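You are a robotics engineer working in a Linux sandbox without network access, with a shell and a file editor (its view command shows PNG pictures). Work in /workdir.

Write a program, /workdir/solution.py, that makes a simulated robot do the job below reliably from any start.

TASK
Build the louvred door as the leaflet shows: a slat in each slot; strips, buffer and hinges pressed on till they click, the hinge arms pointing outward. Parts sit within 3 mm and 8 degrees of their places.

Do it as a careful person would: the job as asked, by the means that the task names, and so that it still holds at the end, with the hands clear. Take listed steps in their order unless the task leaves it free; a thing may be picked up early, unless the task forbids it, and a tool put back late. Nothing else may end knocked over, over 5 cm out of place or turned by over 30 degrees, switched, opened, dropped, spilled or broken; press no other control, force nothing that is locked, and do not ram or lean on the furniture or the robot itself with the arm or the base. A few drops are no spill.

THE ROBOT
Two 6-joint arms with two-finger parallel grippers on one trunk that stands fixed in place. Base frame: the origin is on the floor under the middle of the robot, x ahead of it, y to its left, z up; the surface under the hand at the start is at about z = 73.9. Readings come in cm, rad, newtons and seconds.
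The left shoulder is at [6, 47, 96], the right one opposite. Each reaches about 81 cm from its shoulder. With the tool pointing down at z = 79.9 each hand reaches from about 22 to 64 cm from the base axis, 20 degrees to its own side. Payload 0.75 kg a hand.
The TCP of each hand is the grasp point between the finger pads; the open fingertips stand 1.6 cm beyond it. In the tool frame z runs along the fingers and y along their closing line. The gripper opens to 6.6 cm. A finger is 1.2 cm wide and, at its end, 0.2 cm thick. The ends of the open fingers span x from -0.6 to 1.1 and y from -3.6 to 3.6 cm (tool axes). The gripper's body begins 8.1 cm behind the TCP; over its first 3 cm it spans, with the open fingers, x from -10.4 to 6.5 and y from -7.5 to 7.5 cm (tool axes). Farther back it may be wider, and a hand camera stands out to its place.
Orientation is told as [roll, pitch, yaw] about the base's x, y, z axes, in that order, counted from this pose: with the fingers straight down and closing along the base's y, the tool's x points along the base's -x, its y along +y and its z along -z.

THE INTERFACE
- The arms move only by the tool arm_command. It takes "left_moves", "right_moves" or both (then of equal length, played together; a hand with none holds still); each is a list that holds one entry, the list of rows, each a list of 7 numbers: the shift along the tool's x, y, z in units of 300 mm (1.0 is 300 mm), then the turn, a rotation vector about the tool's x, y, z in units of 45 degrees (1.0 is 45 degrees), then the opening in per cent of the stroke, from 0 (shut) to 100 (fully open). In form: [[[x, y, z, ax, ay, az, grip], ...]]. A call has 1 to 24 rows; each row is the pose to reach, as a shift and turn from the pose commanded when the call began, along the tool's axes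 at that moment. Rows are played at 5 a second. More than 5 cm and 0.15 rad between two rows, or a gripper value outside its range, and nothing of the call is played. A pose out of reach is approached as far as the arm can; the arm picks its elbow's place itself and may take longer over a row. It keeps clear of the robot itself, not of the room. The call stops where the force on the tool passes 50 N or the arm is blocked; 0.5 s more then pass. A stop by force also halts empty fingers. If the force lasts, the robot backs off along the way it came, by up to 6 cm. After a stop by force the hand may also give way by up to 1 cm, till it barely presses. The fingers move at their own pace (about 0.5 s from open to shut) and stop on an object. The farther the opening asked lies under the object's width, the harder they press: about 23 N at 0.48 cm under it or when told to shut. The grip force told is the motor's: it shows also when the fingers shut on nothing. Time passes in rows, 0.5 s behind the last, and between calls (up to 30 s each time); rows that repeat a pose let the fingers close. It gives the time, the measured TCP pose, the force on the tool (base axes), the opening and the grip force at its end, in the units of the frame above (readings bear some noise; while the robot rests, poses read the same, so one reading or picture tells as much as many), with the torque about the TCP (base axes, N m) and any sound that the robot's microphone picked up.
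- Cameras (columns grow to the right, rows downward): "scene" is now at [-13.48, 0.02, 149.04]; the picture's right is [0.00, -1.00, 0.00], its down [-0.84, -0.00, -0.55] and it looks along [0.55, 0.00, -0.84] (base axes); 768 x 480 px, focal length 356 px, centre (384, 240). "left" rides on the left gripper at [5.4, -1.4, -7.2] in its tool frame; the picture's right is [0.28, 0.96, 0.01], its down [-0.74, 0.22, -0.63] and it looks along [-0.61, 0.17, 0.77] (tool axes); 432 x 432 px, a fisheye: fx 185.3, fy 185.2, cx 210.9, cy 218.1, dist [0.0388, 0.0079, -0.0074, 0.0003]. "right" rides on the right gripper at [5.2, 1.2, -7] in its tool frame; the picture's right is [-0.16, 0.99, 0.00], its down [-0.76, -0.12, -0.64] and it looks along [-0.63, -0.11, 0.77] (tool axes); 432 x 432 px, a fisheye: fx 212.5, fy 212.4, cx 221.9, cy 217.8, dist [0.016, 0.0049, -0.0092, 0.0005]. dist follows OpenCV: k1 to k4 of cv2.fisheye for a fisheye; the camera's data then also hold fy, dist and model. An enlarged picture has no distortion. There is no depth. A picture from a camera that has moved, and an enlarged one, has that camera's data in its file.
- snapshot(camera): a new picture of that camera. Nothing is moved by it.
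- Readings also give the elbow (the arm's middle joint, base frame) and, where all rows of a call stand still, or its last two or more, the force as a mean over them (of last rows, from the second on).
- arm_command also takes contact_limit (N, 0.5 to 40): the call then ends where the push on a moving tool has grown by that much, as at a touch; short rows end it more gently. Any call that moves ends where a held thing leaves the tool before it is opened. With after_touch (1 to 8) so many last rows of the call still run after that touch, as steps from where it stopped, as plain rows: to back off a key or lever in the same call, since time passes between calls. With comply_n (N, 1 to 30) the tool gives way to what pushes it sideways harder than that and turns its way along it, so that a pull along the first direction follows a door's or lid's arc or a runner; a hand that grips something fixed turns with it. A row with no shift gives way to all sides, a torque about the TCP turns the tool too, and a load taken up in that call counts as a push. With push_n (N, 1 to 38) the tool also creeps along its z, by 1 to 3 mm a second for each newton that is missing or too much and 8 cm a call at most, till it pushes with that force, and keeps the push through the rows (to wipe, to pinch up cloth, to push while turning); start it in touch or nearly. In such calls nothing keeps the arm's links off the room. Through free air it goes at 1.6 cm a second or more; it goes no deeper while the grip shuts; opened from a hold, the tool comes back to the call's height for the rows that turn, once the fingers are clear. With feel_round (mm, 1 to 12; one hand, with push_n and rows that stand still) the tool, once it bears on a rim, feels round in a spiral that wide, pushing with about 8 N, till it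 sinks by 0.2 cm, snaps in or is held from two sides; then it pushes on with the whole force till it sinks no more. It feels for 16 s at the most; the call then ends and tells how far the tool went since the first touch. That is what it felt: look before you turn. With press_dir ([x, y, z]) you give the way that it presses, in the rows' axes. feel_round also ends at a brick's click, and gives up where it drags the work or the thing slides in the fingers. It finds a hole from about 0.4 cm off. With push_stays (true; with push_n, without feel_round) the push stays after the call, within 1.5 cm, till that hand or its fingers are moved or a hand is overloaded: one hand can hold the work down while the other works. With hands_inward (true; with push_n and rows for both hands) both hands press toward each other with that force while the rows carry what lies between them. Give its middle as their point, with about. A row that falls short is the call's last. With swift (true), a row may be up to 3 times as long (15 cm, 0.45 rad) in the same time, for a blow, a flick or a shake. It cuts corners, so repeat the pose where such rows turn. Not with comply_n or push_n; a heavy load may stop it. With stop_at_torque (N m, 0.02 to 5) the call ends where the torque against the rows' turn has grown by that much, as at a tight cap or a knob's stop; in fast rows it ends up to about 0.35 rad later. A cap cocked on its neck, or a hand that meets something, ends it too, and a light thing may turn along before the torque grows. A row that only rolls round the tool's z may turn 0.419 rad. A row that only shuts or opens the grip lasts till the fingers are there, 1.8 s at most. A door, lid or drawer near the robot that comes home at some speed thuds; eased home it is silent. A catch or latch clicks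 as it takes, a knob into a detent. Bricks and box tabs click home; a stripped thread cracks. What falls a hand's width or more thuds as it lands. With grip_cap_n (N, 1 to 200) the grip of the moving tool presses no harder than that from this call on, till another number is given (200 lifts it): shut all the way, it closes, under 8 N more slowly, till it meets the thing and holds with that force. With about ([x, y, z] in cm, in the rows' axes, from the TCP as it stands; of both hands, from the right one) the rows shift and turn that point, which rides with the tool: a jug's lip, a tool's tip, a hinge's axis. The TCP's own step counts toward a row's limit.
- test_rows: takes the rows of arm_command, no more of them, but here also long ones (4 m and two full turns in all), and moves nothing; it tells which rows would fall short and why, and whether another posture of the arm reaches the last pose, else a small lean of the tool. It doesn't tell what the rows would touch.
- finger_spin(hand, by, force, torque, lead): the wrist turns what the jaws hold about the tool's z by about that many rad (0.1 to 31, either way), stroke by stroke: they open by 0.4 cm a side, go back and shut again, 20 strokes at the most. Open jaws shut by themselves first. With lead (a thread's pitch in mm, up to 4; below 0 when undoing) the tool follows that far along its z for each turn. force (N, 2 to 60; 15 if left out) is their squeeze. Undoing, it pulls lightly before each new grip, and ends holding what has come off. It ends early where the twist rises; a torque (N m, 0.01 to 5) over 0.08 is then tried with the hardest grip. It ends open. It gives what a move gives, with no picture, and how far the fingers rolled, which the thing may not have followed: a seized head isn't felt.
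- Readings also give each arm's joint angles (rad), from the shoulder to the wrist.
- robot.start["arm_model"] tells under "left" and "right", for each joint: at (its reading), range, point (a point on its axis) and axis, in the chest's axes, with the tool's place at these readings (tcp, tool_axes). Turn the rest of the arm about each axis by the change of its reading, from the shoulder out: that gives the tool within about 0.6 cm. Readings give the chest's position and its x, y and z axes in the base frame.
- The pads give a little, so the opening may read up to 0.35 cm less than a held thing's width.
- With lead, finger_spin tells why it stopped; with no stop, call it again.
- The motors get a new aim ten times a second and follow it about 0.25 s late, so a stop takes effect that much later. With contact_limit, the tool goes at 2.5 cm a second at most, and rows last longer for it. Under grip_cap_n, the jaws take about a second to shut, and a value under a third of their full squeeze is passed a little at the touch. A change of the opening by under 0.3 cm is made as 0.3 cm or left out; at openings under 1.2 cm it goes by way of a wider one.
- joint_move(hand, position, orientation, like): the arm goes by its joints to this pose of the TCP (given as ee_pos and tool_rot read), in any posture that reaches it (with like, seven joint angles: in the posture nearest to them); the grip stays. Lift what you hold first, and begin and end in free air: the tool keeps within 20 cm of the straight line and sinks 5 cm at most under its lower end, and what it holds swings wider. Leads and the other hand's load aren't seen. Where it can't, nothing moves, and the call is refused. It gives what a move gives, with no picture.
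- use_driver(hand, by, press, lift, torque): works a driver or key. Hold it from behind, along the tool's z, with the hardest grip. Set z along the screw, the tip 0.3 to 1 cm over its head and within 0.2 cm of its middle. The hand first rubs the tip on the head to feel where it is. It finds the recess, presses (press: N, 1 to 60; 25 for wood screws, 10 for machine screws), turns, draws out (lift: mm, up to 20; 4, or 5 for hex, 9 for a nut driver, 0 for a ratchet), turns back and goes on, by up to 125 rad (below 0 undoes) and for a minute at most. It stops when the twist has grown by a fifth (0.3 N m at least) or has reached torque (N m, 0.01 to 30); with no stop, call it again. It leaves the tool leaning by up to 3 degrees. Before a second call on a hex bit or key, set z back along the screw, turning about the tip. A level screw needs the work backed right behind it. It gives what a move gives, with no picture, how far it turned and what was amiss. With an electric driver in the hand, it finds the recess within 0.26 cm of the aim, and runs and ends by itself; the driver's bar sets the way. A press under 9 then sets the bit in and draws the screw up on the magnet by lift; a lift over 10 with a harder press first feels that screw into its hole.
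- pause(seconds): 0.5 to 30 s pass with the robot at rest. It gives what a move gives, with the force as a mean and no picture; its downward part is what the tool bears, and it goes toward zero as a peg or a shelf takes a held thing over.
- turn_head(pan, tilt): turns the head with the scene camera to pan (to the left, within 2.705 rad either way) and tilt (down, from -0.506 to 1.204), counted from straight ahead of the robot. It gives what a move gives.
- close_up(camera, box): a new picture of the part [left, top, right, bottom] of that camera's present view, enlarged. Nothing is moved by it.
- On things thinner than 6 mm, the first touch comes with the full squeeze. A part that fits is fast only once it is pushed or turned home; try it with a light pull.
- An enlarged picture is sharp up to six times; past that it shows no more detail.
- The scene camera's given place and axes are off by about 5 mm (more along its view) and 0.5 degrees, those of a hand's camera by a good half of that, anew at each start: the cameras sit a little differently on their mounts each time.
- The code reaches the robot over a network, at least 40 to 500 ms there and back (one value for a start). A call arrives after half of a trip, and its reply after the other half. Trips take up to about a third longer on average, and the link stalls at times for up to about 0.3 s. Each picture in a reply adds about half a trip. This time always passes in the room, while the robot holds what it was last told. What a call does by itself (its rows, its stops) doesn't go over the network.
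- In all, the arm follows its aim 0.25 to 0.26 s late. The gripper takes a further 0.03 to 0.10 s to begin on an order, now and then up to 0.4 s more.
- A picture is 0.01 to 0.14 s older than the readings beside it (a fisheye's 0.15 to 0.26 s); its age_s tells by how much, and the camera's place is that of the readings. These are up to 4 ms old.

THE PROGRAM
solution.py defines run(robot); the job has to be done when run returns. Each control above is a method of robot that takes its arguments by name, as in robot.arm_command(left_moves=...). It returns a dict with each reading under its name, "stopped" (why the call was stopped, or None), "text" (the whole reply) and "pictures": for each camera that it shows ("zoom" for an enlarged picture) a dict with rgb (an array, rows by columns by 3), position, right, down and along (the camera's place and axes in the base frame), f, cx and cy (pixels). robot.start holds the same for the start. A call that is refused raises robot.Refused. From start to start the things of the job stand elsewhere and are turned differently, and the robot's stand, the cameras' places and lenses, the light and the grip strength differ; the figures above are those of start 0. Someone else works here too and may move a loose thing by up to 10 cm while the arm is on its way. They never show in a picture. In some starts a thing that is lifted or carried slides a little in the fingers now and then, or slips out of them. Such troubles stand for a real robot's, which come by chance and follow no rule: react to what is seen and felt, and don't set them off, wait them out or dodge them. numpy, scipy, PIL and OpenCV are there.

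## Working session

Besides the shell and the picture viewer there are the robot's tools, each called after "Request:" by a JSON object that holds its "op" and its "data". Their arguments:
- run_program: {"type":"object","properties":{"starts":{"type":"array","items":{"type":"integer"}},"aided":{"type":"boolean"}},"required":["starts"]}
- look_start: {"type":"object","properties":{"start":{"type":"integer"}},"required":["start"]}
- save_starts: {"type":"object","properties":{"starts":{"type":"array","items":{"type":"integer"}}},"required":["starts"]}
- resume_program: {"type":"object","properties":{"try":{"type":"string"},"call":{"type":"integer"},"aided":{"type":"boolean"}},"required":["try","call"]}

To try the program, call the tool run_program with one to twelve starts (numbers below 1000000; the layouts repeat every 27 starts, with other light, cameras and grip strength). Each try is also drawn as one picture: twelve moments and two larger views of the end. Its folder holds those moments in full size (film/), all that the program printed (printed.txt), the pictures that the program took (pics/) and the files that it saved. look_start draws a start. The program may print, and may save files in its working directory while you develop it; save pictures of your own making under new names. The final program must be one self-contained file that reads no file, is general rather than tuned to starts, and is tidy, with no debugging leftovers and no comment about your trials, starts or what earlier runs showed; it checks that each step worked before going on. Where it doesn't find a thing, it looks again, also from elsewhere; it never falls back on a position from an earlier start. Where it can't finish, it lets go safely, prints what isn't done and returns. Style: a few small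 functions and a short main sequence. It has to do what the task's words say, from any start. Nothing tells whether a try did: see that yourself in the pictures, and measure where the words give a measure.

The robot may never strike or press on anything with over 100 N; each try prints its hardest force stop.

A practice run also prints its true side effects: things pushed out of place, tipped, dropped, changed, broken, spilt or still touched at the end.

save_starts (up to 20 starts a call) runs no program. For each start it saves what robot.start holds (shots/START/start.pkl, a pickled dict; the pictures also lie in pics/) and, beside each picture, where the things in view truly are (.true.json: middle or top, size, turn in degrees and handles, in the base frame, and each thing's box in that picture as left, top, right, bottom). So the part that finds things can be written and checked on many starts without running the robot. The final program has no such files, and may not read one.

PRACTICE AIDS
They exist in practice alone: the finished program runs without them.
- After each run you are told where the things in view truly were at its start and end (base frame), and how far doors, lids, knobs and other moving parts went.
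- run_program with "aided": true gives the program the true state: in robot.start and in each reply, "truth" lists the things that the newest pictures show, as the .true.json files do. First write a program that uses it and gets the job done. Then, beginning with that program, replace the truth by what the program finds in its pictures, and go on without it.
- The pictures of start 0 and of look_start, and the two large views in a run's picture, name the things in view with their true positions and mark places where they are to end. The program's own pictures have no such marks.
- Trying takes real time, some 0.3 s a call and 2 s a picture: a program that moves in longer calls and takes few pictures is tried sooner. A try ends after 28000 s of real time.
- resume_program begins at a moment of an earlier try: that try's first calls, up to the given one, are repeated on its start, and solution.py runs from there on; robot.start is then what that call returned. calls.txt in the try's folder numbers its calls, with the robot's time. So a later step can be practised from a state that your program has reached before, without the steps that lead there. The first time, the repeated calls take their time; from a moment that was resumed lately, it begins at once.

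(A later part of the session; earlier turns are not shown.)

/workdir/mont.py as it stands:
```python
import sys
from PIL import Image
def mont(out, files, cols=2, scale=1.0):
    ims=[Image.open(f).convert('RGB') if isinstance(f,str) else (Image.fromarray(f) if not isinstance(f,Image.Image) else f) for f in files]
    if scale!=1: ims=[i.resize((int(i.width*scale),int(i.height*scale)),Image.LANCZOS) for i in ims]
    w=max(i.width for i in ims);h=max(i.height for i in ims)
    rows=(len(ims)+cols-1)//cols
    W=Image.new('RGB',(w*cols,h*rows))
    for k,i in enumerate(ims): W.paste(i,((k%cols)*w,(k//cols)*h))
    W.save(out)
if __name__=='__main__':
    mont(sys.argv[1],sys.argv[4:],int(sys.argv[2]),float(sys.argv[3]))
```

```bash
cd /workdir && cat src/g_find.py
```

```text
# ---------------------------------------------------------------- finding things

# A thing's paint, how long its straight edges show, how it may rest (its direction that points down, and its height
# over the bench), and the least likeness at which it counts as found.
Look = collections.namedtuple("Look", "paint lengths rests least")
HINGE_DOWNS = [-Z, (0, 0.62, -0.78), (0.3, 0.57, -0.77), (-0.3, 0.57, -0.77), (0.86, 0, 0.5), (-0.86, 0, 0.5), Z, (0, -1, 0.2)]
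LOOKS = {
    "frame": Look("cream", (8, 40), [(-Z, 0)], 0.52),
    "holder": Look("wood", (5, 31), [(-Z, 0), (X, 0)], 0.66),
    "racked slat": Look("lit blue", (4, 22), [(-Z, 0.8)], 0.62),
    "slat": Look("blue", (4, 20), [(X, 0)], 0.5),
    "strip": Look("white", (6, 36), [(-Z, 0), (X, 0), (Z, 0)], 0.58),
    "hinge": Look("steel", (1.2, 7), [(down, 0) for down in HINGE_DOWNS] + [(-Z, 0.55)], 0.5),
    "buffer": Look("grey", (0.5, 3.2), [(X, 0)], 0.33),
}
FOUND_PLAY = np.array([0.4, 0.4, 0.1, 0.03, 0.03, 0.06])
CLOSE_PLAY = np.array([0.4, 0.4, 0.3, 0.09, 0.09, 0.06])


def surface(samples, depth=0.0):
    """The places of edge samples on the rounded surface, or that deep under it."""
    return samples[:, :3] + (samples[:, 12:13] - depth) * unit(samples[:, 6:9] + samples[:, 9:12])


def spots(shape, paint):
    """Points just inside a shape, where its paint shows."""
    rims = shape.samples[size(shape.samples[:, 6:9] - shape.samples[:, 9:12]) > 0.1]
    if paint == "lit blue":
        rims = rims[rims[:, 2] > rims[:, 2].max() - 0.05]
    return surface(rims[np.linspace(0, len(rims) - 1, 24).astype(int)], 0.25)


def guesses(view, shape, down, level, segments):
    """Poses of a shape resting at a level, such that one of its long edges runs along one of the segments."""
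    R = Rotation.align_vectors(-Z, down)[0].as_matrix()
    P, along = surface(shape.samples) @ R.T, shape.samples[:, 3:6] @ R.T
    _, line, count = np.unique(np.c_[np.cross(P, along), along].round(2), axis=0, return_inverse=True, return_counts=True)
    usable = np.flatnonzero((count[line] > 0.6 * count.max()) & (np.abs(along[:, 2]) < 0.8))
    i, j = (index.ravel() for index in np.meshgrid(np.arange(len(segments)), usable[::len(usable) // 250 + 1]))
    points = view.ground(segments.mean(1)[i], level + P[j, 2] - np.min(shape.skin @ R[2]))
    plane = np.cross(*view.rays(segments).swapaxes(0, 1))[i]
    heading = np.arctan2(plane[:, 1], plane[:, 0]) - np.arctan2(along[j, 1], along[j, 0])
    swing = np.arccos(np.clip(-plane[:, 2] * along[j, 2] / size(plane[:, :2]) / size(along[j, :2]), -1, 1))
    j, points = np.r_[j, j], np.r_[points, points]
    poses = np.tile(np.eye(4), (len(j), 1, 1))
    poses[:, :3, :3] = Rotation.from_rotvec(np.outer(np.r_[heading + swing, heading - swing], Z)).as_matrix() @ R
    poses[:, :3, 3] = points - np.einsum("nij,nj->ni", poses[:, :3, :3], surface(shape.samples)[j])
    sight = np.einsum("nij,ni->nj", poses[:, :3, :3], view.eye[:3, 3] - points)
    return poses[np.sum(sight * shape.samples[j, 6:9], 1) * np.sum(sight * shape.samples[j, 9:12], 1) < 0]


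def painted(view, shape, paint, poses, unseen, trust=0.0):
    """How well the colours suit a shape at each of these poses; unseen(points) tells which points don't count."""
    T = inv(view.eye) @ poses
    points = apply(T, spots(shape, paint))
    seen = ~unseen(points.reshape(-1, 3)).reshape(points.shape[:2]) + 1e-6
    share = np.average(view.at(view.paints[paint], view.project(points)), 1, seen)
    share = trust + (share - trust) * (3 * seen.mean(1)).clip(0, 1)
    if not len(shape.dots):
        return share
    tone = np.average(view.at(view.tone, view.project(points)).mean(2), 1, seen)
    dots = apply(T, shape.dots)
    black = ((tone[:, None] - view.at(view.tone, view.project(dots)).mean(2)) / 0.2).clip(0, 1)
    black[unseen(dots.reshape(-1, 3)).reshape(black.shape)] = 0.7
    facing = (4 * -np.sum(T[:, :3, 2] * unit(T[:, :3, 3]), 1) + 4 * (paint == "grey")).clip(0, 1)
    return share * (0.9 + facing * (0.5 * black.mean(1) - 0.4))


def edged(view, paint, uv, normals, rim, tolerance):
    """How well the picture bears out each edge sample; beyond an outline the paint should end, except on the door."""
    beyond = rim * view.at(view.paints[paint], uv + 4 * normals) * ~view.at(view.door, uv + 4 * normals)
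    return (1 - (0.2 if paint in ("steel", "wood") else 0.6) * beyond) / (1 + (view.edge_distance(uv, normals) / tolerance) ** 2)


def outlined(view, shape, paint, poses, covered):
    """How well the edges suit a shape at each of these poses; covered ones count a little against it."""
    samples = shape.samples[RANDOM.permutation(len(shape.samples))[:160]]
    T = inv(view.eye) @ poses
    f1, f2 = (inv(T)[:, :3, 3] @ n.T - np.sum(n * samples[:, :3], 1) for n in (samples[:, 6:9], samples[:, 9:12]))
    i, j = np.nonzero((f1 * f2 < 0) | ((f1 > 0) & (samples[:, 13] > 0)))
    uv, ahead, inside = (view.project(np.einsum("nij,nj->ni", T[i, :3, :3], P[j]) + T[i, :3, 3])
                         for P in (surface(samples), surface(samples) + 0.01 * samples[:, 3:6], surface(samples, 0.1)))
    normals = unit(ahead - uv)[:, ::-1] * [1, -1]
    normals[np.sum(normals * (inside - uv), 1) > 0] *= -1
    borne = edged(view, paint, uv, normals, f1[i, j] * f2[i, j] < 0, 2.5)
    seen = ~view.at(covered, uv) & view.shows(uv)
    return np.bincount(i, borne * seen, len(T)) / (np.bincount(i, 0.4 + 0.6 * seen, len(T)) + 1)


def upright(poses):
    """A little less than 1 for poses that are upside down, as these are rare."""
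    return np.where(poses[..., 2, 2] < -0.7, 0.85, 1)


def rating(view, shape, paint, poses, covered, most=6000):
    """Colours and edges together; only the poses with the best colours are rated."""
    colours = painted(view, shape, paint, poses, lambda P: view.at(covered, view.project(P)))
    good, scores = np.argsort(-colours)[:min(most, np.sum(colours > 0.3))], np.zeros(len(poses))
    scores[good] = colours[good] * outlined(view, shape, paint, poses[good], covered)
    return scores * upright(poses)


def breed(kind, views, poses, vary):
    """The pose of a part that suits the views best, bred from these; vary(poses, k) gives changed ones."""
    masks, paint = [view.covered(view.bodies) for view in views], LOOKS[kind.name].paint
    for k in np.geomspace(1, 0.1, 8):
        scores = sum(rating(view, kind.shape, paint, poses, mask, 1500) for view, mask in zip(views, masks))
        best = poses[np.argsort(-scores)[:30]]
        poses = np.r_[best, vary(best.repeat(10, 0), k)]
    return best[0]


def evidence(fit, paint):
    """For each view of a fit: how well the colours suit its first thing, how well each edge sample does, and how many are hidden."""
    for view, ((shape, T), *others) in zip(fit.views, fit.scenes(fit.x)):
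        P, along, rim = view.edges(shape, T)
        seen = ~hidden(apply(T, P), others)
        colours = painted(view, shape, paint, (view.eye @ T)[None], lambda P: hidden(P, others) | ~view.shows(view.project(P)), 0.6)
        yield colours[0], edged(view, paint, *view.place(T, P[seen], along[seen]), rim[seen], 2.0), np.sum(~seen)


def likeness(fit, paint):
    """All that in one figure (0 to 1); what is hidden counts a little against the thing."""
    found = list(evidence(fit, paint))
    expected = 3 + sum(len(edges) + 0.2 * unseen / len(found) for _, edges, unseen in found)
    return sum(colours * edges.sum() for colours, edges, _ in found) / expected


def proposals(cell, view, name, shape, rests, known, area):
    """Rated poses of a thing in an area of a view, away from the known things."""
    paint, (shortest, longest), _, _ = LOOKS[name]
    covered, ends = view.covered(scene_of(known)), view.ground(view.segments, cell.table + 1.5)
    middles, lengths = ends.mean(1)[:, :2], size(ends[:, 0] - ends[:, 1])
    keep = (lengths > shortest) & (lengths < longest) & np.all(middles.clip(*area) == middles, 1)
    keep &= ~view.at(covered, view.segments.mean(1))
    keep &= ~hidden(apply(inv(view.eye), ends.mean(1)), [(body, inv(view.eye) @ T) for body, T in view.bodies])
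    poses, scores = np.zeros((0, 4, 4)), np.zeros(0)
    for down, level in rests * bool(keep.any()):
        more = guesses(view, shape, down, cell.table + level, view.segments[keep])
        rated = rating(view, shape, paint, more, covered, min(6000, 48000 // len(rests)))
        poses, scores = np.r_[poses, more[rated > 0.1]], np.r_[scores, rated[rated > 0.1]]
    return poses, scores


def candidates(cell, view, name, shape, count, known, area=WORK_AREA):
    """The likeliest of them for a thing that rests on the bench, each unlike the others."""
    poses, scores = proposals(cell, view, name, shape, LOOKS[name].rests, known, area)
    points, best = apply(poses, shape.skin.mean(0)[None])[:, 0], []
    while len(best) < count and np.any(scores > 0.1):
        i = np.argmax(scores)
        best.append(Thing(name, shape, poses[i]))
        apart = size(points - points[i])
        axes = np.sum(poses[:, :3, :3] * poses[i, :3, :3], 1)
        alike = axes[:, 2] > 0.9 if name == "buffer" else (axes if name in ("hinge", "frame") else np.abs(axes)).min(1) > 0.97
        overlaps = (apart < 2.5) | (clearance(shape, apply(inv(poses[i]), points)[:, None]) < 1)
        scores = scores * np.where(alike & (apart < min(2.5, 0.15 * LOOKS[name].lengths[1])), 0, 1 - 0.1 * overlaps)
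    return best


def unobstructed(cell, shape, poses):
    """At which poses a shape is not sunk in the door, another part or the backdrop."""
    points = apply(poses, spots(shape, None))[:, :, None]
    solids = [thing for thing in cell.things() if thing.name not in ("rack", "holder")]
    return np.any([clearance(thing.bulk, apply(inv(thing.pose), points)) < 0 for thing in solids], 0).mean(1) < 0.3


def sift(cell, things, views, count, play):
    """Fits each of the things to the views and gives up to count that are borne out, the best first."""
    rated, found = [], []
    for thing in things:
        fit = cell.fit({thing: play}, views, live=False).refine()
        thing.place = thing.nudged(untwist(fit.x[:6]))
        plausible = unobstructed(cell, thing.shape, thing.pose[None])[0] * upright(thing.pose)
        rated.append((plausible * likeness(fit, LOOKS[thing.name].paint), thing))
    trace_rated(rated)
    for score, thing in sorted(rated, key=lambda pair: -pair[0]):
        uv = views[0].pixels(apply(thing.pose, spots(thing.shape, LOOKS[thing.name].paint)))
        near = [other for other in found if gap(other.bulk, thing.bulk, inv(other.pose) @ thing.pose) < 1.5]
        if score > LOOKS[thing.name].least and views[0].at(views[0].covered(scene_of(near)), uv).mean() < 0.4:
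            found.append(thing)
    log("find", things and things[0].name, count, [("*" if t in found else "") + "%d" % (100 * s) for s, t in sorted(rated, key=lambda p: -p[0])[:count + 3]], *[t.pose[:3, 3].round(1) for t in found[:3]])
    return found[:count]


def find(cell, view, name, shape, count):
    """Up to count more things of a kind that the panorama shows."""
    things = candidates(cell, view, name, shape, count + 10, cell.things())
    return sift(cell, things, [view], count, FOUND_PLAY)


def tumbled(cell, kind, views, area, lead):
    """Likely poses of a part that may lean on something or lie on top of it."""
    def free(poses):
        poses = poses[cell.room(cell.arms[0], core, poses) > -0.15]
        return poses[unobstructed(cell, kind.shape, poses)]

    def vary(poses, k):
        return free(poses @ scatter(k * np.r_[0.6, 0.6, 0.6, 0.6 / levers], len(poses)))

    core, levers = kind.shape.scaled(0.87), np.array([size(np.cross(kind.shape.skin, axis)).max() for axis in (X, Y, Z)])
    seeds = [vary(backed(np.array([lead] * 9000), np.outer(np.linspace(cell.table - lead[2, 3], 0, 9000), Z)), 3)]
    for view in views:
        rests = [(down + RANDOM.normal(0, tilt, 3) * [1, min(1, 3 / levers[0]), 1], level)
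                 for down, _ in LOOKS[kind.name].rests[:4] for tilt in (0, 0.3, 0.6, 1.5, 3)
                 for level in np.array([0, 1.7, FRAME_HEIGHT]) * cell.scale]
        poses, scores = proposals(cell, view, kind.name, kind.shape, rests, [cell.trunk], area)
        seeds.append(free(poses[np.argsort(-scores)[:5000]]))
    return [Thing(kind.name, kind.shape, breed(kind, views, poses, vary)) for poses in seeds if len(poses)]


def backdrop(cell, recess=0):
    """The leaflets and the wall, as blocks that begin where the bench is last seen, or that much behind."""
    view, blocks = cell.overview, []
    ways = np.array([turn(Z * a)[:3, 0] for a in np.arange(-48, 48.1, 0.5) * DEG])
    grid = np.r_[view.eye[:2, 3], cell.table] + ways[:, None] * np.arange(125, 50, -0.5)[:, None]
    tones = view.at(view.tone, view.pixels(grid))
    white = np.median(view.at(view.tone, view.pixels(apply(cell.frame.pose, spots(cell.frame.shape, "cream")))), 0)
    bench = size(hue(tones - view.bench)) < size(hue(tones - white))
    bench |= view.at(view.covered(scene_of(cell.things()), 1), view.pixels(grid))
    bench[:, -8:] = True
    labels = ndimage.label(ndimage.binary_opening(bench, np.ones((3, 3))))[0]
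    feet = ndimage.median_filter(np.argmax(labels == labels[0, -1], 1), 11)
    rim = cv2.approxPolyDP(grid[np.arange(len(grid)), feet, :2].astype(np.float32), 1.5, False)[:, 0]
    rim = np.c_[rim, np.full(len(rim), cell.table)]
    for a, b in zip(rim, rim[1:]):
        away = np.cross(unit(b - a), Z)
        if away @ unit((a + b) / 2 - np.r_[view.eye[:2, 3], cell.table]) > 0.6:
            foot = np.array([a, b, b + 20 * away, a + 20 * away]) + recess * away
            blocks.append(Thing("backdrop", Shape(1).solid(foot, foot + 30 * Z + 7 * away), pose()))
    return blocks


def find_frame(cell, view):
    """Finds the door frame; the first time, its size too."""
    def fitted(T, scale):
        def place(x):
            return pose(x[:3]) @ T @ turn(Z * x[3])

        fit = Fit([view], lambda x: [[(FRAME, inv(view.eye) @ place(x) @ scaling(scale + x[4]))]],
                  [0.6, 0.6, 0.01, 0.03, 0.001 if cell.frame else 0.02]).search().refine()
        return fit.match(0), place(fit.x), scale + fit.x[4]

    def best():
        return max(fits, key=lambda fit: fit[0], default=(0, pose(), 1))

    fits = [fitted(cell.frame.place, cell.scale)] if cell.frame else []
    for scale in [cell.scale] if cell.frame else np.arange(0.9, 1.13, 0.025):
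        fits += [fitted(guess.place, scale) for guess in candidates(cell, view, "frame", FRAME.scaled(scale), 6, [cell.trunk])]
    fits += [fitted(best()[1] @ turn(Z * angle), best()[2]) for angle in (0, np.pi)]
    match, place, scale = best()
    log("frame", sorted({round(float(f[0]), 2) for f in fits})[-6:], scale, twist(place))
    if match < LOOKS["frame"].least:
        raise Failed("the door frame is not to be seen")
    if not cell.frame:
        cell.scale, cell.frame = scale, Thing("frame", FRAME.scaled(scale), place)
    cell.frame.place = place


def look_over(cell):
    """The panorama, with the arms out of the way."""
    park(cell, *cell.arms)
    cell.overview = cell.scene_view(cell.robot.picture("scene"))
    return cell.panorama()


def missing(cell, kind):
    return kind.count - sum(part.kind is kind for part in cell.parts)


def enlist(cell, kind, parts, doubtful):
    for part in parts:
        part.kind, part.doubtful = kind, doubtful
    cell.parts += parts


def survey(cell):
    """Finds the loose things anew with the scene camera; their old places and the runners-up are kept as leads."""
    view, slat = look_over(cell), cell.kinds["slat"]
    find_frame(cell, view)
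    cell.leads = cell.held_by(None) + cell.leads
    rack = [thing for thing in cell.fixtures if thing.name == "rack"]
    cell.parts, cell.fixtures = [part for part in cell.parts if part.holder], []
    racked = find(cell, view, "racked slat", slat.shape, missing(cell, slat))
    enlist(cell, slat, racked, False)
    rack = [bay for bay in rack if all(size((bay.place - part.place)[:3, 3]) > 1.5 for part in racked)]
    rack += [Thing("rack", RACK_BAY.scaled(cell.scale), part.place) for part in racked]
    cell.fixtures = rack + backdrop(cell, 5)
    for name, kind in cell.kinds.items():
        if count := missing(cell, kind):
            found = find(cell, view, name, kind.shape, count + 2)
            enlist(cell, kind, found[:count], True)
            cell.leads += found[count:]
    cell.fixtures = rack + backdrop(cell) + find(cell, view, "holder", HOLDER.scaled(cell.scale), 1)
    show_things(cell, view, "survey")


def make_out(cell, kind, views, area, lead, anyhow):
    """The part that these views show in an area, if any: resting on the bench, or lying anyhow."""
    known, things = [thing for thing in cell.things() if thing.name != "holder"], [Thing(kind.name, kind.shape, lead)]
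    for view in views:
        view.door = view.covered(scene_of([cell.frame] + cell.held_by(cell.frame)))
        things += candidates(cell, view, kind.name, kind.shape, 10, known, area)
    if anyhow:
        things += tumbled(cell, kind, views, area, lead)
    return sift(cell, things, views, 1, CLOSE_PLAY)


def look_about(cell, kind, point, reach, lead, anyhow):
    """Looks for a part about a point, with the scene camera and with a hand's camera from two sides."""
    park(cell, *cell.arms)
    area = point[:2] + [[-reach], [reach]]
    views = [cell.zoom(rectangle(*area.T, point[2]))]
    for k in (1, 1.4, 2):
        arm, hands = max(((arm, vantages(cell, arm, point, k * (11 + reach / 2), 0.35 * k)) for arm in cell.arms), key=lambda pair: len(pair[1]))
        if len(hands) > 3:
            break
    ways = unit(apply(hands, arm.mount[None, :3, 3])[:, 0] - point)
    for _ in range(min(2, len(hands))):
        apart = np.min([size(ways - unit(view.eye[:3, 3] - point)) for view in views], 0)
        travel(cell, arm, hands[np.argmax(apart.clip(0, 0.7) + 1.5 * ways[:, 2])])
        views.insert(0, cell.hand_view(arm))
    keep(cell, "about", views, kind.name, area, lead)
    found = make_out(cell, kind, views, area, lead, anyhow)
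    enlist(cell, kind, found, False)
    show_things(cell, views, "about", found)
    return found[0] if found else None


def hunt(cell, kind, lead):
    """Looks for a part under the place where one was last seen or suspected, and again if it shows up aside of that."""
    found = look_about(cell, kind, np.r_[lead[:2, 3], cell.table + 1], 16, lead, True)
    if not found or size((found.pose - lead)[:2, 3]) < 4:
        return found
    cell.parts.remove(found)
    return look_about(cell, kind, found.skin.mean(0), size(kind.shape.skin).max() + 4, found.pose, True)


def known_part(cell, kind):
    """A part of this kind that is in a hand, or whose place is sure or proves right from near by."""
    def rank(part):
        return not part.holder, part.doubtful, size(part.pose[:3, 3] - cell.frame.pose[:3, 3])

    for part in sorted((part for part in cell.held_by(*cell.arms, None) if part.kind is kind), key=rank):
        if not part.doubtful:
            return part
        cell.parts.remove(part)
        if found := look_about(cell, kind, part.skin.mean(0), size(part.shape.skin).max() + 2, part.pose, False):
            return found
    return None


def next_part(cell, kind):
    """A part of this kind; if need be, the leads are followed and then the whole bench is searched."""
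    part = known_part(cell, kind)
    if not part:
        survey(cell)
        part = known_part(cell, kind)
    places = [lead.pose for lead in cell.leads if lead.shape is kind.shape]
    places += [shift(x, y) for y in (-24, -48, 0, 24, 48) for x in (42, 62, 22)]
    while places and not part:
        part = hunt(cell, kind, places[0])
        places = [place for place in places if size(place[:2, 3] - places[0][:2, 3]) > 7]
    if not part:
        raise Lost(f"a {kind.name} is nowhere to be seen")
    return part
```

```bash
cd /workdir && cat src/h_skills.py src/z_main.py
```

```text
# ---------------------------------------------------------------- handling

LYING_PLAY = np.array([0.3, 0.3, 0.15, 0.015, 0.015, 0.03])
HELD_PLAY = np.array([0.25, 0.04, 0.25, 0.025, 0.06, 0.015])
SLIP = np.array([2.0, 0.02, 0.8, 0.01, 0.5, 0.01])
SEAT_SLACK = 0.6
IN_GRIP_FORCE = 38
PUSH_POINTS = {"strip": [(0, y, 1.55) for y in (0, 6, -6, 0)], "hinge": [(0, 0.2, 2.88)] * 3, "buffer": [(0, 0, 1.2)] * 3}


def look(cell, loose, arms, tag=""):
    """Measures a part, and maybe the frame, anew with these hands' cameras and the scene camera."""
    def slipped(poses, k):
        pinch = part.holder.hand @ pose(PINCH)
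        poses = pinch @ scatter(k * SLIP, len(poses)) @ inv(pinch) @ poses
        return poses[clearance(part.shape, (inv(poses) @ pinch)[:, None, :3, 3]) < 0.3]

    def best_fit():
        return max(cell.fit(loose, views).refine(), cell.fit(loose, views).search().refine(), key=lambda fit: fit.score)

    part = next(iter(loose))
    views = [cell.hand_view(arm) for arm in arms] + [cell.zoom(part.skin)]
    if part.holder:
        slip = twist(pose(-PINCH) @ part.place @ part.grasp @ pose(PINCH)) * [1, 0.5, 1, 0.5, 1, 0.5]
        part.place = pose(PINCH) @ untwist(slip) @ pose(-PINCH) @ inv(part.grasp)
    fits = [(best_fit(), part.place)]
    if part.holder and fits[0][0].worst_match(0) < 0.6:
        keep(cell, "wide", views, loose)
        part.place = inv(part.holder.hand) @ breed(part.kind, views, slipped(np.array([part.pose] * 6000), 1), slipped)
        fits.append((best_fit(), part.place))
    fit, part.place = max(fits, key=lambda pair: pair[0].match(0))
    cell.accept(loose, fit)
    show(fit, tag)
    log("look", tag, [round(float(f.match(0)), 2) for f, _ in fits], tally(fit), "like", min(c for c, _, _ in evidence(fit, LOOKS[part.name].paint)), *fit.x.reshape(-1, 6)[:len(loose)].round(2))
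    keep(cell, tag + part.name, views, loose)
    for index, thing in enumerate(loose):
        colours = min([0.7] + [found[0] for found in evidence(fit, LOOKS[part.name].paint)]) if thing is not cell.frame else 0.35
        strict = thing is part and not part.holder and len(loose) > 1 and fit.match(index) < 0.7
        if fit.match(index) + 0.3 * colours < 0.65 or fit.worst_match(index) < (0.46 if strict else 0.27):
            keep(cell, "bad", views, loose)
            raise Failed(f"the {thing.name} is not where it should be")


def approach(arm, goal, way, distances, points=PINCH[None], within=0.25):
    """Nears a hand pose along one line, in steps that each make good the last one's error, till the points are in line."""
    for distance in distances:
        arm.slide(backed(goal, way * distance))
        if (arm.hand - goal)[:3, 3] @ way - distance > (1.3 if distance == distances[0] else 0.75):
            raise Failed(f"something is in the {arm.name} hand's way")
    for _ in range(3):
        if size(np.cross(apply(arm.hand, points) - apply(goal, points), way)).max() > within:
            arm.slide(backed(goal, way * distances[-1]))
    log("   err", distance, twist(inv(backed(goal, way * distance)) @ arm.hand), arm.q[2])


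def close_on(arm, part, width):
    arm.grip(0)
    log("closed", arm.width, width)
    if not width - 0.45 < arm.width < width + 0.6:
        raise Failed(f"the {part.kind.name} is not between the {arm.name} fingers")


def take_hold(cell, thing, pick):
    """Takes the open hand over a thing that lies somewhere, looks at it, and closes the fingers on it."""
    park(cell, cell.other(pick.arm))
    pick.arm.grip(pick.width + SPARE)
    travel(cell, pick.arm, backed(thing.pose @ pick.grasp @ pick.skew, 4 * Z))
    expected = thing.pose[:3, 3]
    look(cell, {thing: LYING_PLAY}, [pick.arm], "pick")
    if size(thing.pose[:3, 3] - expected) > 0.8:
        raise Failed(f"the {thing.name} has been moved")
    approach(pick.arm, thing.pose @ pick.grasp @ pick.skew, Z, (2.6, 1.6, 0.5, 0))
    close_on(pick.arm, thing, pick.width)


def frame_moves(cell):
    """Places close to its own to which the door frame can be drawn by an end rail, each with the hold for that."""
    def room(place):
        return min(cell.room(cell.arms[0], thing.bulk, backed(place @ inv(frame.pose) @ thing.pose, 0.6 * Z)[None], door)[0] for thing in door)

    frame, moves = cell.frame, []
    door = [frame] + cell.held_by(frame)
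    for end in (-1, 1):
        frame.kind = Kind("frame", 1, FRAME, cell.scale, [pose()], holds("x", 3.0, [(15 * end, 0, -0.5)], range(-45, 46, 15)))
        hold = choose_pick(cell, frame, dict.fromkeys(cell.arms, frame.kind.costs))
        for along, aside, _ in ring(0, 0, 0, 1, 8):
            step = shift(3 * along - 12 * end) @ turn(Z * 0.3 * aside) @ shift(12 * end)
            place, in_all = frame.pose @ step, twist(cell.drawn @ step)
            if size(in_all[:3]) > 4.1 or abs(in_all[5]) > 20 * DEG or hold.cost > AWKWARD_COST:
                continue
            if hold.arm.margin(place @ hold.grasp @ hold.skew) > 0.03 and room(place) > room(frame.pose) - 0.1:
                moves.append((place, hold))
    return moves


def make_room(cell, part, seat, cost):
    """Draws the door frame a little aside, if the part is then much easier to fetch and seat than at this cost."""
    park(cell, *cell.arms)
    frame, first, moves, costs = cell.frame, cell.frame.place, frame_moves(cell), []
    for place, _ in moves:
        frame.place = place
        costs.append(choose_pick(cell, part, costs_to_go(cell, part, seat), 20).cost)
    frame.place = first
    log("make room", cost, np.round(costs))
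    if min(costs, default=np.inf) < cost - AWKWARD_COST / 2:
        place, hold = moves[np.argmin(costs)]
        take_hold(cell, frame, hold)
        hold.arm.slide(place @ inv(frame.place) @ hold.arm.hand, free=False)
        frame.place, cell.drawn = place, cell.drawn @ inv(first) @ place
        hold.arm.grip(hold.width + SPARE)
        withdraw(cell, hold.arm)
        find_frame(cell, look_over(cell))


def pick_up(cell, part, seat):
    """Picks a part up in the way that leads best to its seat."""
    pick = choose_pick(cell, part, costs_to_go(cell, part, seat))
    if pick.cost > AWKWARD_COST:
        make_room(cell, part, seat, pick.cost)
        pick = choose_pick(cell, part, costs_to_go(cell, part, seat))
    if not np.isfinite(pick.cost):
        raise Failed(f"no hand can get at the {part.kind.name}")
    take_hold(cell, part, pick)
    part.taken(pick.arm, pick.grasp, pick.width)
    lying = pick.arm.hand
    pick.arm.slide(backed(lying, 5 * Z))
    try:
        look(cell, {part: HELD_PLAY}, [pick.arm], "lifted")
    except Failed:
        approach(pick.arm, lying, Z, (2, 0.7, 0.1))
        let_go(cell, part)
        raise


def put_down(cell, part):
    """Lays a held part on a free spot of the bench, as low as it will lie."""
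    arm, downs = part.holder, [down for down, _ in LOOKS[part.name].rests]
    rests = np.array([pose(R=Rotation.align_vectors(-Z, down)[0].as_matrix()) @ turn(Y * roll) @ symmetry
                      for down in downs for roll in np.linspace(-1.5, 1.5, 11) for symmetry in part.kind.symmetries])
    skins = np.r_[part.shape.skin, apply(inv(part.place), gripper_shape(part.width).skin)]
    rests[:, 2, 3] = cell.table + 0.15 - apply(rests, skins)[..., 2].min(1)
    falls = apply(rests, part.shape.skin)[..., 2].min(1)
    rests = rests[falls < falls.min() + 0.3]
    sites = np.array([shift(x, y * arm.side) @ turn(Z * yaw) for x, y, yaw in RANDOM.uniform((30, 0, -np.pi), (54, 50, np.pi), (100, 3))])
    hands = (sites[:, None] @ rests @ inv(part.place)).reshape(-1, 4, 4)
    hands = RANDOM.permutation(hands[arm.margin(hands) > 0.25])[:1500]
    hands = hands[cell.hand_room(arm, hands) > 0]
    heights = apply(hands @ part.place, part.shape.skin)[..., 2].mean(1)
    nearest = np.min([gap(thing.bulk, part.bulk, inv(thing.pose) @ hands @ part.place) for thing in cell.things() if thing is not part], 0)
    costs = 10 * heights - nearest.clip(None, 6) + 2 * hands[:, 2, 2] + 0.03 * np.abs(hands[:, 1, 3])
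    goal = hands[cheapest(costs, f"there is no room to lay the {part.name} down")]
    park(cell, cell.other(arm))
    travel(cell, arm, backed(goal, 4 * Z))
    approach(arm, goal, Z, (2, 0.7, 0))
    let_go(cell, part)


def meeting_place(cell, part, grasp):
    """A pose of the part in free air at which both hands reach their grasps with ease, and the scene camera sees it."""
    def cost_of(i):
        hands = [places[[i]] @ inv(part.place), places[[i]] @ grasp @ shift(z=-3)]
        if min(cell.hand_room(giver, hands[0]), cell.room(giver, gripper_shape(3), hands[1])) < 4:
            return np.inf
        back = inv(cell.overview.eye)
        return costs[i] + 5 * hidden(apply(back @ places[i], part.shape.skin), [(gripper_shape(3), back @ T[0]) for T in hands]).mean()

    giver, taker = part.holder, cell.other(part.holder)
    places = np.tile(np.eye(4), (6000, 1, 1))
    places[:, :3, :3] = Rotation.random(len(places), RANDOM).as_matrix()
    places[:, :3, 3] = RANDOM.uniform((33, -8, 90), (45, 8, 102), (len(places), 3))
    places = places @ inv(grasp)
    costs = cell.varied(np.zeros(len(places)))
    for arm, hands in ((giver, places @ inv(part.place)), (taker, places @ grasp), (taker, places @ grasp @ shift(z=-6))):
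        margin = arm.margin(hands)
        costs += np.where(margin > 0.1, 1 / margin.clip(0.1), np.inf) + 2 * arm.side * hands[:, 1, 2]
        costs += 0.3 * np.abs(arm.ik(hands)[:, 3:] - [0, 1.3, arm.q[5]]).sum(1)
    best = np.argsort(costs)[:25]
    return places[best[cheapest([cost_of(i) for i in best], "there is no place for a hand-over")]]


def hand_over(cell, part, grasp, width):
    giver, taker = part.holder, cell.other(part.holder)
    park(cell, taker)
    travel(cell, giver, meeting_place(cell, part, grasp) @ inv(part.place))
    taker.grip(width + SPARE)
    travel(cell, taker, part.pose @ grasp @ shift(z=-5))
    look(cell, {part: HELD_PLAY}, cell.arms, "meet")
    goal = part.pose @ grasp
    approach(taker, goal, -goal[:3, 2], (2, 0.4, 0))
    close_on(taker, part, width)
    part.taken(taker, grasp, width)
    giver.grip(giver.width + SPARE)
    clear = giver.hand @ shift(z=-5)
    giver.slide(clear)
    if size(giver.hand[:3, 3] - clear[:3, 3]) > 2.5:
        raise Failed(f"the {giver.name} hand has not come free")
    look(cell, {part: HELD_PLAY}, cell.arms, "taken")
    park(cell, giver)


def starting_over(cell):
    """After every third mishap with a part, it is picked up afresh."""
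    return cell.mishaps % 3 == 0


def bring(cell, part, seat):
    """Picks the part up and changes the grip on it till a hand can seat it; returns the seat as it is turned then."""
    kind, distrust = part.kind, 4 * cell.mishaps if part.holder else 0
    if part.holder and starting_over(cell):
        put_down(cell, part)
    for _ in range(6):
        if not part.holder:
            pick_up(cell, part, seat)
        arm, held, to_go = part.holder, inv(part.place), costs_to_go(cell, part, seat)
        like = np.argmin(np.abs(kind.grasps - held).sum((2, 3)).min(0))
        direct = seat_costs(cell, arm, part, seat, kind.symmetries @ held, part.width) + kind.costs[like]
        swaps = kind.swap_costs(held, part.width) + to_go[cell.other(arm)]
        log("bring", direct.min(), swaps.min(), distrust)
        if min(direct.min(), swaps.min()) >= fresh_start(to_go):
            put_down(cell, part)
        elif direct.min() + distrust < swaps.min():
            return seat @ kind.symmetries[np.argmin(direct)]
        else:
            symmetry, index = np.unravel_index(np.argmin(cell.varied(swaps)), swaps.shape)
            log("swap", gname(kind, index))
            hand_over(cell, part, kind.grasps[symmetry, index], kind.widths[index])
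        distrust = -1
    raise Failed(f"no hand can seat the {kind.name}")


def post_witness(cell, arm, part):
    """Sets the other hand where its camera sees the part from the side, which this arm's own does not."""
    def merit(hand):
        back = inv(hand @ witness.mount)
        points = apply(back, part.skin)
        scene = [(shape, back @ T) for shape, T in cell.bodies(arm) + [(gripper_shape(STROKE), hand)]]
        seen = ~hidden(points, scene) & (unit(points)[:, 2] > 0.65)
        return np.mean(seen * (0.3 + np.abs(unit(points) @ (back @ arm.hand)[:3, 1])) / size(points))

    witness = cell.other(arm)
    hands = [hand for distance in (16, 24) for hand in vantages(cell, witness, part.skin.mean(0) - 3 * Z, distance, 0.6, 1200)]
    if hands:
        log("witness", len(hands), 100 * max(map(merit, hands)))
        witness.grip(STROKE)
        travel(cell, witness, max(hands, key=merit))


def misfit(cell, part, seat, way, tag=""):
    """Measures by eye how far the part lies from its seat at most: along the way in, and across it."""
    look(cell, {part: HELD_PLAY if part.holder else LYING_PLAY, cell.frame: FRAME_PLAY}, cell.arms, tag)
    offsets = part.skin - apply(cell.frame.pose @ seat, part.shape.skin)
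    log("   misfit", np.abs(offsets @ way).max(), size(np.cross(offsets, way)).max(), twist(inv(cell.frame.pose @ seat) @ part.pose))
    return np.abs(offsets @ way).max(), size(np.cross(offsets, way)).max()


def entries(cell, part, seat, way, mouth, depths):
    """Lines the held part up over the seat's mouth, leads it in till it meets something, and yields; and so again."""
    def goal(height=0.0):
        return backed(cell.frame.pose @ seat @ inv(part.place), way * height)

    arm = part.holder
    park(cell, cell.other(arm))
    travel(cell, arm, goal(mouth + 3))
    post_witness(cell, arm, part)
    for _ in range(5):
        for heights in ([mouth + 1.7], [mouth + 1.1, mouth + 0.7]):
            approach(arm, goal(), way, heights, within=1)
            misfit(cell, part, seat, way, "hover")
        approach(arm, goal(), way, [mouth + 0.25], apply(part.place, part.shape.skin), 0.12)
        for depth in depths:
            arm.slide(goal(depth), free=False)
            log("   rel", depth, twist(inv(cell.frame.pose @ seat) @ part.pose), force(arm))
            if (arm.hand - goal(depth))[:3, 3] @ way > 0.5:
                break
        yield
        arm.slide(backed(arm.hand, way * 2.5))
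    raise Failed(f"the {part.name} does not go in")


def let_go(cell, part):
    """Opens the fingers and draws them back."""
    arm = part.holder
    part.place, part.holder = part.pose, None
    widths = [part.width + spare for spare in (1.4, 1.1, 0.8, 0.6)]
    arm.grip(next((w for w in widths if cell.room(arm, gripper_shape(round(w, 1)), arm.hand[None], [part]) > 0.1), widths[-1]))
    withdraw(cell, arm)


def withdraw(cell, arm):
    """Moves the hand a little on the straight way that has most room."""
    back = -arm.hand[:3, 2]
    ways = unit(np.array([Z, back, Z + 0.99 * back] + [back + 0.7 * k * arm.hand[:3, 0] for k in (-1, 1)]))
    hands = [np.array([backed(arm.hand, way * d) for d in (0.7, 1.5, 2.5, 4)]) for way in ways]
    merits = [cell.hand_room(arm, path).clip(None, 1.5).sum() - 9 * (arm.margin(path).min() < 0) for path in hands]
    arm.slide(hands[np.argmax(merits)][-1])


def slot_in(cell, part, seat):
    """Slides a slat down its slots."""
    seat = bring(cell, part, seat)
    way, mouth = (cell.frame.pose @ turn(Y * SLOT_LEAN))[:3, 2], 3.65 * cell.scale
    for _ in entries(cell, part, seat, way, mouth, mouth - np.array([0.3, 0.75, 1.2, 1.65])):
        height, aside = misfit(cell, part, seat, way, "in")
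        if height < mouth - 1.1 and aside < 0.28:
            break
    arm, depths = part.holder, np.array([0.4, 0.7, 1.0, 1.3, 1.6])
    hands = np.array([backed(cell.frame.pose @ seat @ inv(part.place), way * depth) for depth in depths])
    free = cell.room(arm, gripper_shape(round(part.width + 0.8, 1)), hands) > 0.15
    log("   depth", depths[free])
    arm.slide(hands[np.argmax(free) if free.any() else -1], free=False)
    let_go(cell, part)
    confirm(cell, part, seat)


def push_home(cell, part, seat, point):
    """Presses on a seated part with shut fingers, as upright as an arm allows. The buffer's tip goes between them."""
    def onto_point(hand):
        ends = apply(hand, FINGER_END)
        return backed(hand, apply(part.pose, np.array(point)) - ends[ends[:, 2] < ends[:, 2].min() + 0.15].mean(0))

    hands = np.array([onto_point(turn(Z * yaw * DEG) @ turn(Y * lean * DEG) @ TOOL_DOWN)
                      for yaw in range(0, 360, 20) for lean in range(-50, 51, 10)])
    costs = [press_costs(cell, arm, hands, 2, part) + 10 * hands[:, 2, 2] + 0.3 * size(arm.ik(hands) - arm.q) for arm in cell.arms]
    side, index = cheapest(costs, f"no hand can press the {part.name}")
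    arm, hand = cell.arms[side], hands[index]
    log("push", arm.name, hand[:3, 2], np.min(costs))
    park(cell, cell.other(arm))
    arm.grip(2 if part.name == "buffer" else 0)
    travel(cell, arm, backed(hand, 2.5 * Z))
    post_witness(cell, arm, part)
    confirm(cell, part, seat)
    approach(arm, onto_point(hand), Z, (1.5, 0.7, 0.25), within=0.12)
    arm.grip(0)
    arm.slide(onto_point(hand), free=False)
    arm.press(apply(part.pose, np.array(point)), 42)
    arm.grip(2)
    withdraw(cell, arm)


def press_on(cell, part, seat):
    """Sets a strip, hinge or buffer on its seat and presses it in the grip."""
    seat = bring(cell, part, seat)
    arm, mouth = part.holder, 1.1 * cell.scale
    for _ in entries(cell, part, seat, Z, mouth, [0.9, 0.5, 0.1]):
        if cell.robot.clicked or misfit(cell, part, seat, Z, "in")[0] < mouth - 0.35:
            break
    seated = part.pose
    arm.press(apply(arm.hand, PINCH) if part.name == "strip" else seated[:3, 3], IN_GRIP_FORCE)
    part.place = inv(arm.hand) @ seated
    let_go(cell, part)


def click_home(cell, part, seat):
    """Presses a seated part from above till it has clicked."""
    for point in PUSH_POINTS[part.name]:
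        if not cell.robot.clicked:
            push_home(cell, part, seat, point)
    if not cell.robot.clicked:
        raise Failed(f"the {part.name} does not click home")


def confirm(cell, part, seat):
    """Checks by eye that a part that has been let go sits in its seat."""
    part.place = cell.frame.pose @ seat
    if max(misfit(cell, part, seat, Z, "seated")) > SEAT_SLACK:
        raise Failed(f"the {part.name} does not sit in its seat")


def has_landed(cell, part, seat):
    """Looks at the seat with both hands' cameras for a part that has left the fingers; tells whether it sits right."""
    if size((part.pose - cell.frame.pose @ seat)[:3, 3]) > 8 or starting_over(cell):
        return False
    seated = Thing(part.name, part.shape, cell.frame.pose @ seat)
    with contextlib.suppress(Failed):
        for arm in cell.arms:
            post_witness(cell, arm, seated)
        off = max(misfit(cell, seated, seat, Z, "seated"))
        part.place = seated.place
        cell.parts.append(part)
        return off <= SEAT_SLACK
    return False


def retreat(cell):
    """Gets both hands clear and parks them, the empty one first if it has a free way."""
    for arm in sorted(cell.arms, key=lambda arm: len(cell.held_by(arm))):
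        if arm.opening == 0 and not cell.held_by(arm):
            arm.grip(arm.width + SPARE)
        with contextlib.suppress(Failed):
            if cell.hand_room(arm, arm.hand[None]) < 3:
                withdraw(cell, arm)
            park(cell, arm)
    park(cell, *cell.arms)


def recover(cell, part, seat):
    """After a mishap: gets the hands clear, looks the bench over anew, and tells whether the part is in its seat."""
    if part and part.holder:
        part.holder.grip(0)
        if part.holder.width < 0.15:
            part.place, part.holder = part.pose, None
            cell.parts.remove(part)
            cell.leads.append(part)
    retreat(cell)
    survey(cell)
    if not part or part.holder:
        return False
    if has_landed(cell, part, seat):
        return True
    if part not in cell.parts and missing(cell, part.kind):
        hunt(cell, part.kind, part.pose)
    return False
# ---------------------------------------------------------------- the job

ATTEMPTS = 9


def prepare(cell):
    """Finds the door frame, from another side if need be, then calibrates on it and finds the parts."""
    for pan, tilt in ((0, 0.88), (0, 0.9), (0.06, 0.95), (-0.06, 0.82)):
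        cell.robot.call("turn_head", pan=pan, tilt=tilt)
        try:
            view, cell.frame = look_over(cell), None
            find_frame(cell, view)
            cell.fixtures = backdrop(cell)
            calibrate(cell)
            cell.kinds = kinds_of_kit(cell.scale)
            return survey(cell)
        except Failed as mishap:
            reason = mishap
            failed(cell, mishap)
    raise Lost(reason)


def mount(cell, name, seat):
    """Fills one seat, with a fresh look at the bench after each mishap."""
    part, cell.robot.clicked = None, False
    checkpoint(cell, name)
    for attempt in range(ATTEMPTS):
        cell.mishaps = attempt
        try:
            if not (cell.mishaps and recover(cell, part, seat)):
                part = next_part(cell, cell.kinds[name])
                (slot_in if name == "slat" else press_on)(cell, part, seat)
            if name != "slat":
                click_home(cell, part, seat)
            part.holder, part.place = cell.frame, seat
            return
        except Failed as mishap:
            reason = mishap
            failed(cell, mishap)
    raise Lost(reason)


def clear_hands(cell):
    """Lays down what is still held, and takes the hands away."""
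    for part in cell.held_by(*cell.arms):
        with contextlib.suppress(Failed):
            put_down(cell, part)
    with contextlib.suppress(Failed):
        retreat(cell)


def report(cell):
    done = collections.Counter(part.name for part in cell.held_by(cell.frame))
    left = collections.Counter(name for name, _ in seats(cell.scale)) - done
    print("Not done: " + ", ".join(f"{count} x {name}" for name, count in left.items()) if left else "The door is built.")


def run(robot):
    cell = Cell(robot)
    try:
        prepare(cell)
        for name, seat in seats(cell.scale):
            mount(cell, name, seat)
    except Lost as reason:
        print(f"Stopped: {reason}.")
    clear_hands(cell)
    report(cell)
```

```bash
cd /workdir && ls runs/035_start145/pics | grep png | wc -l; ls runs/035_start145/pics | grep png | tail -150 | tr '\n' ' '; sed -n '700,704p' runs/035_start145/calls.txt | cut -c1-200
```

```text
359
488_zoom.png 494_left.png 496_right.png 497_zoom.png 502_left.png 503_zoom.png 511_left.png 512_zoom.png 519_left.png 521_right.png 522_zoom.png 530_left.png 532_right.png 533_zoom.png 543_left.png 545_right.png 546_zoom.png 550_left.png 552_right.png 553_zoom.png 562_left.png 564_right.png 565_zoom.png 570_left.png 572_right.png 573_zoom.png 577_left.png 579_right.png 580_zoom.png 589_left.png 591_right.png 592_zoom.png 596_left.png 598_right.png 599_zoom.png 603_left.png 605_right.png 607_zoom.png 615_left.png 617_right.png 618_zoom.png 623_left.png 625_right.png 626_zoom.png 632_left.png 633_zoom.png 642_left.png 643_zoom.png 648_left.png 650_right.png 651_zoom.png 659_left.png 661_right.png 662_zoom.png 670_left.png 672_right.png 673_zoom.png 677_left.png 679_right.png 680_zoom.png 687_left.png 689_right.png 690_zoom.png 695_left.png 697_right.png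 698_zoom.png 704_left.png 705_zoom.png 714_left.png 715_zoom.png 722_left.png 724_right.png 725_zoom.png 729_left.png 731_right.png 732_zoom.png 739_left.png 741_right.png 742_zoom.png 748_left.png 750_right.png 751_zoom.png 755_zoom.png 759_right.png 762_right.png 767_right.png 768_zoom.png 777_right.png 778_zoom.png 785_left.png 787_right.png 788_zoom.png 792_left.png 794_right.png 795_zoom.png 801_left.png 803_right.png 804_zoom.png 812_zoom.png 816_right.png 819_right.png 824_right.png 825_zoom.png 833_right.png 834_zoom.png 845_left.png 847_right.png 848_zoom.png 852_left.png 854_right.png 855_zoom.png 864_left.png 866_right.png 867_zoom.png 876_zoom.png 879_right.png 883_right.png 888_right.png 889_zoom.png 897_right.png 898_zoom.png 904_left.png 906_right.png 907_zoom.png 915_left.png 918_right.png 919_zoom.png 927_left.png 929_right.png 930_zoom.png 934_left.png 936_right.png 937_zoom.png 944_left.png 946_right.png 947_zoom.png 951_left.png 953_right.png 954_zoom.png 958_left.png 960_right.png 961_zoom.png 968_left.png 970_right.png 971_zoom.png 982_zoom.png 985_right.png 988_right.png 992_right.png 993_zoom.png 700 1061.1 s close_up
701 1066.2 s arm_command
702 1067.9 s arm_command
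703 1069.2 s pause
704 1069.4 s snapshot
```

```bash
cd /workdir && P=runs/035_start145/pics && python mont.py a.png 4 0.62 $P/824_right.png $P/833_right.png $P/879_right.png $P/883_right.png $P/888_right.png $P/897_right.png $P/985_right.png $P/992_right.png && sed -n '870,900p' runs/035_start145/calls.txt | tr '\n' ';'
```

```text
870 1376.0 s close_up;871 1378.3 s arm_command;872 1379.4 s arm_command;873 1380.7 s pause;874 1380.9 s snapshot;875 1382.2 s pause;876 1382.4 s snapshot;877 1382.7 s close_up;878 1385.0 s arm_command;879 1386.1 s arm_command;880 1387.9 s arm_command;881 1389.6 s arm_command;882 1390.7 s arm_command;883 1391.9 s pause;884 1392.2 s snapshot;885 1393.5 s pause;886 1393.8 s snapshot;887 1394.1 s close_up;888 1398.3 s arm_command;889 1400.8 s arm_command;890 1402.0 s pause;891 1402.3 s snapshot;892 1403.6 s pause;893 1403.8 s snapshot;894 1404.1 s close_up;895 1407.0 s arm_command;896 1408.5 s arm_command;897 1409.7 s pause;898 1409.9 s snapshot;899 1411.2 s pause;900 1411.5 s snapshot;
```

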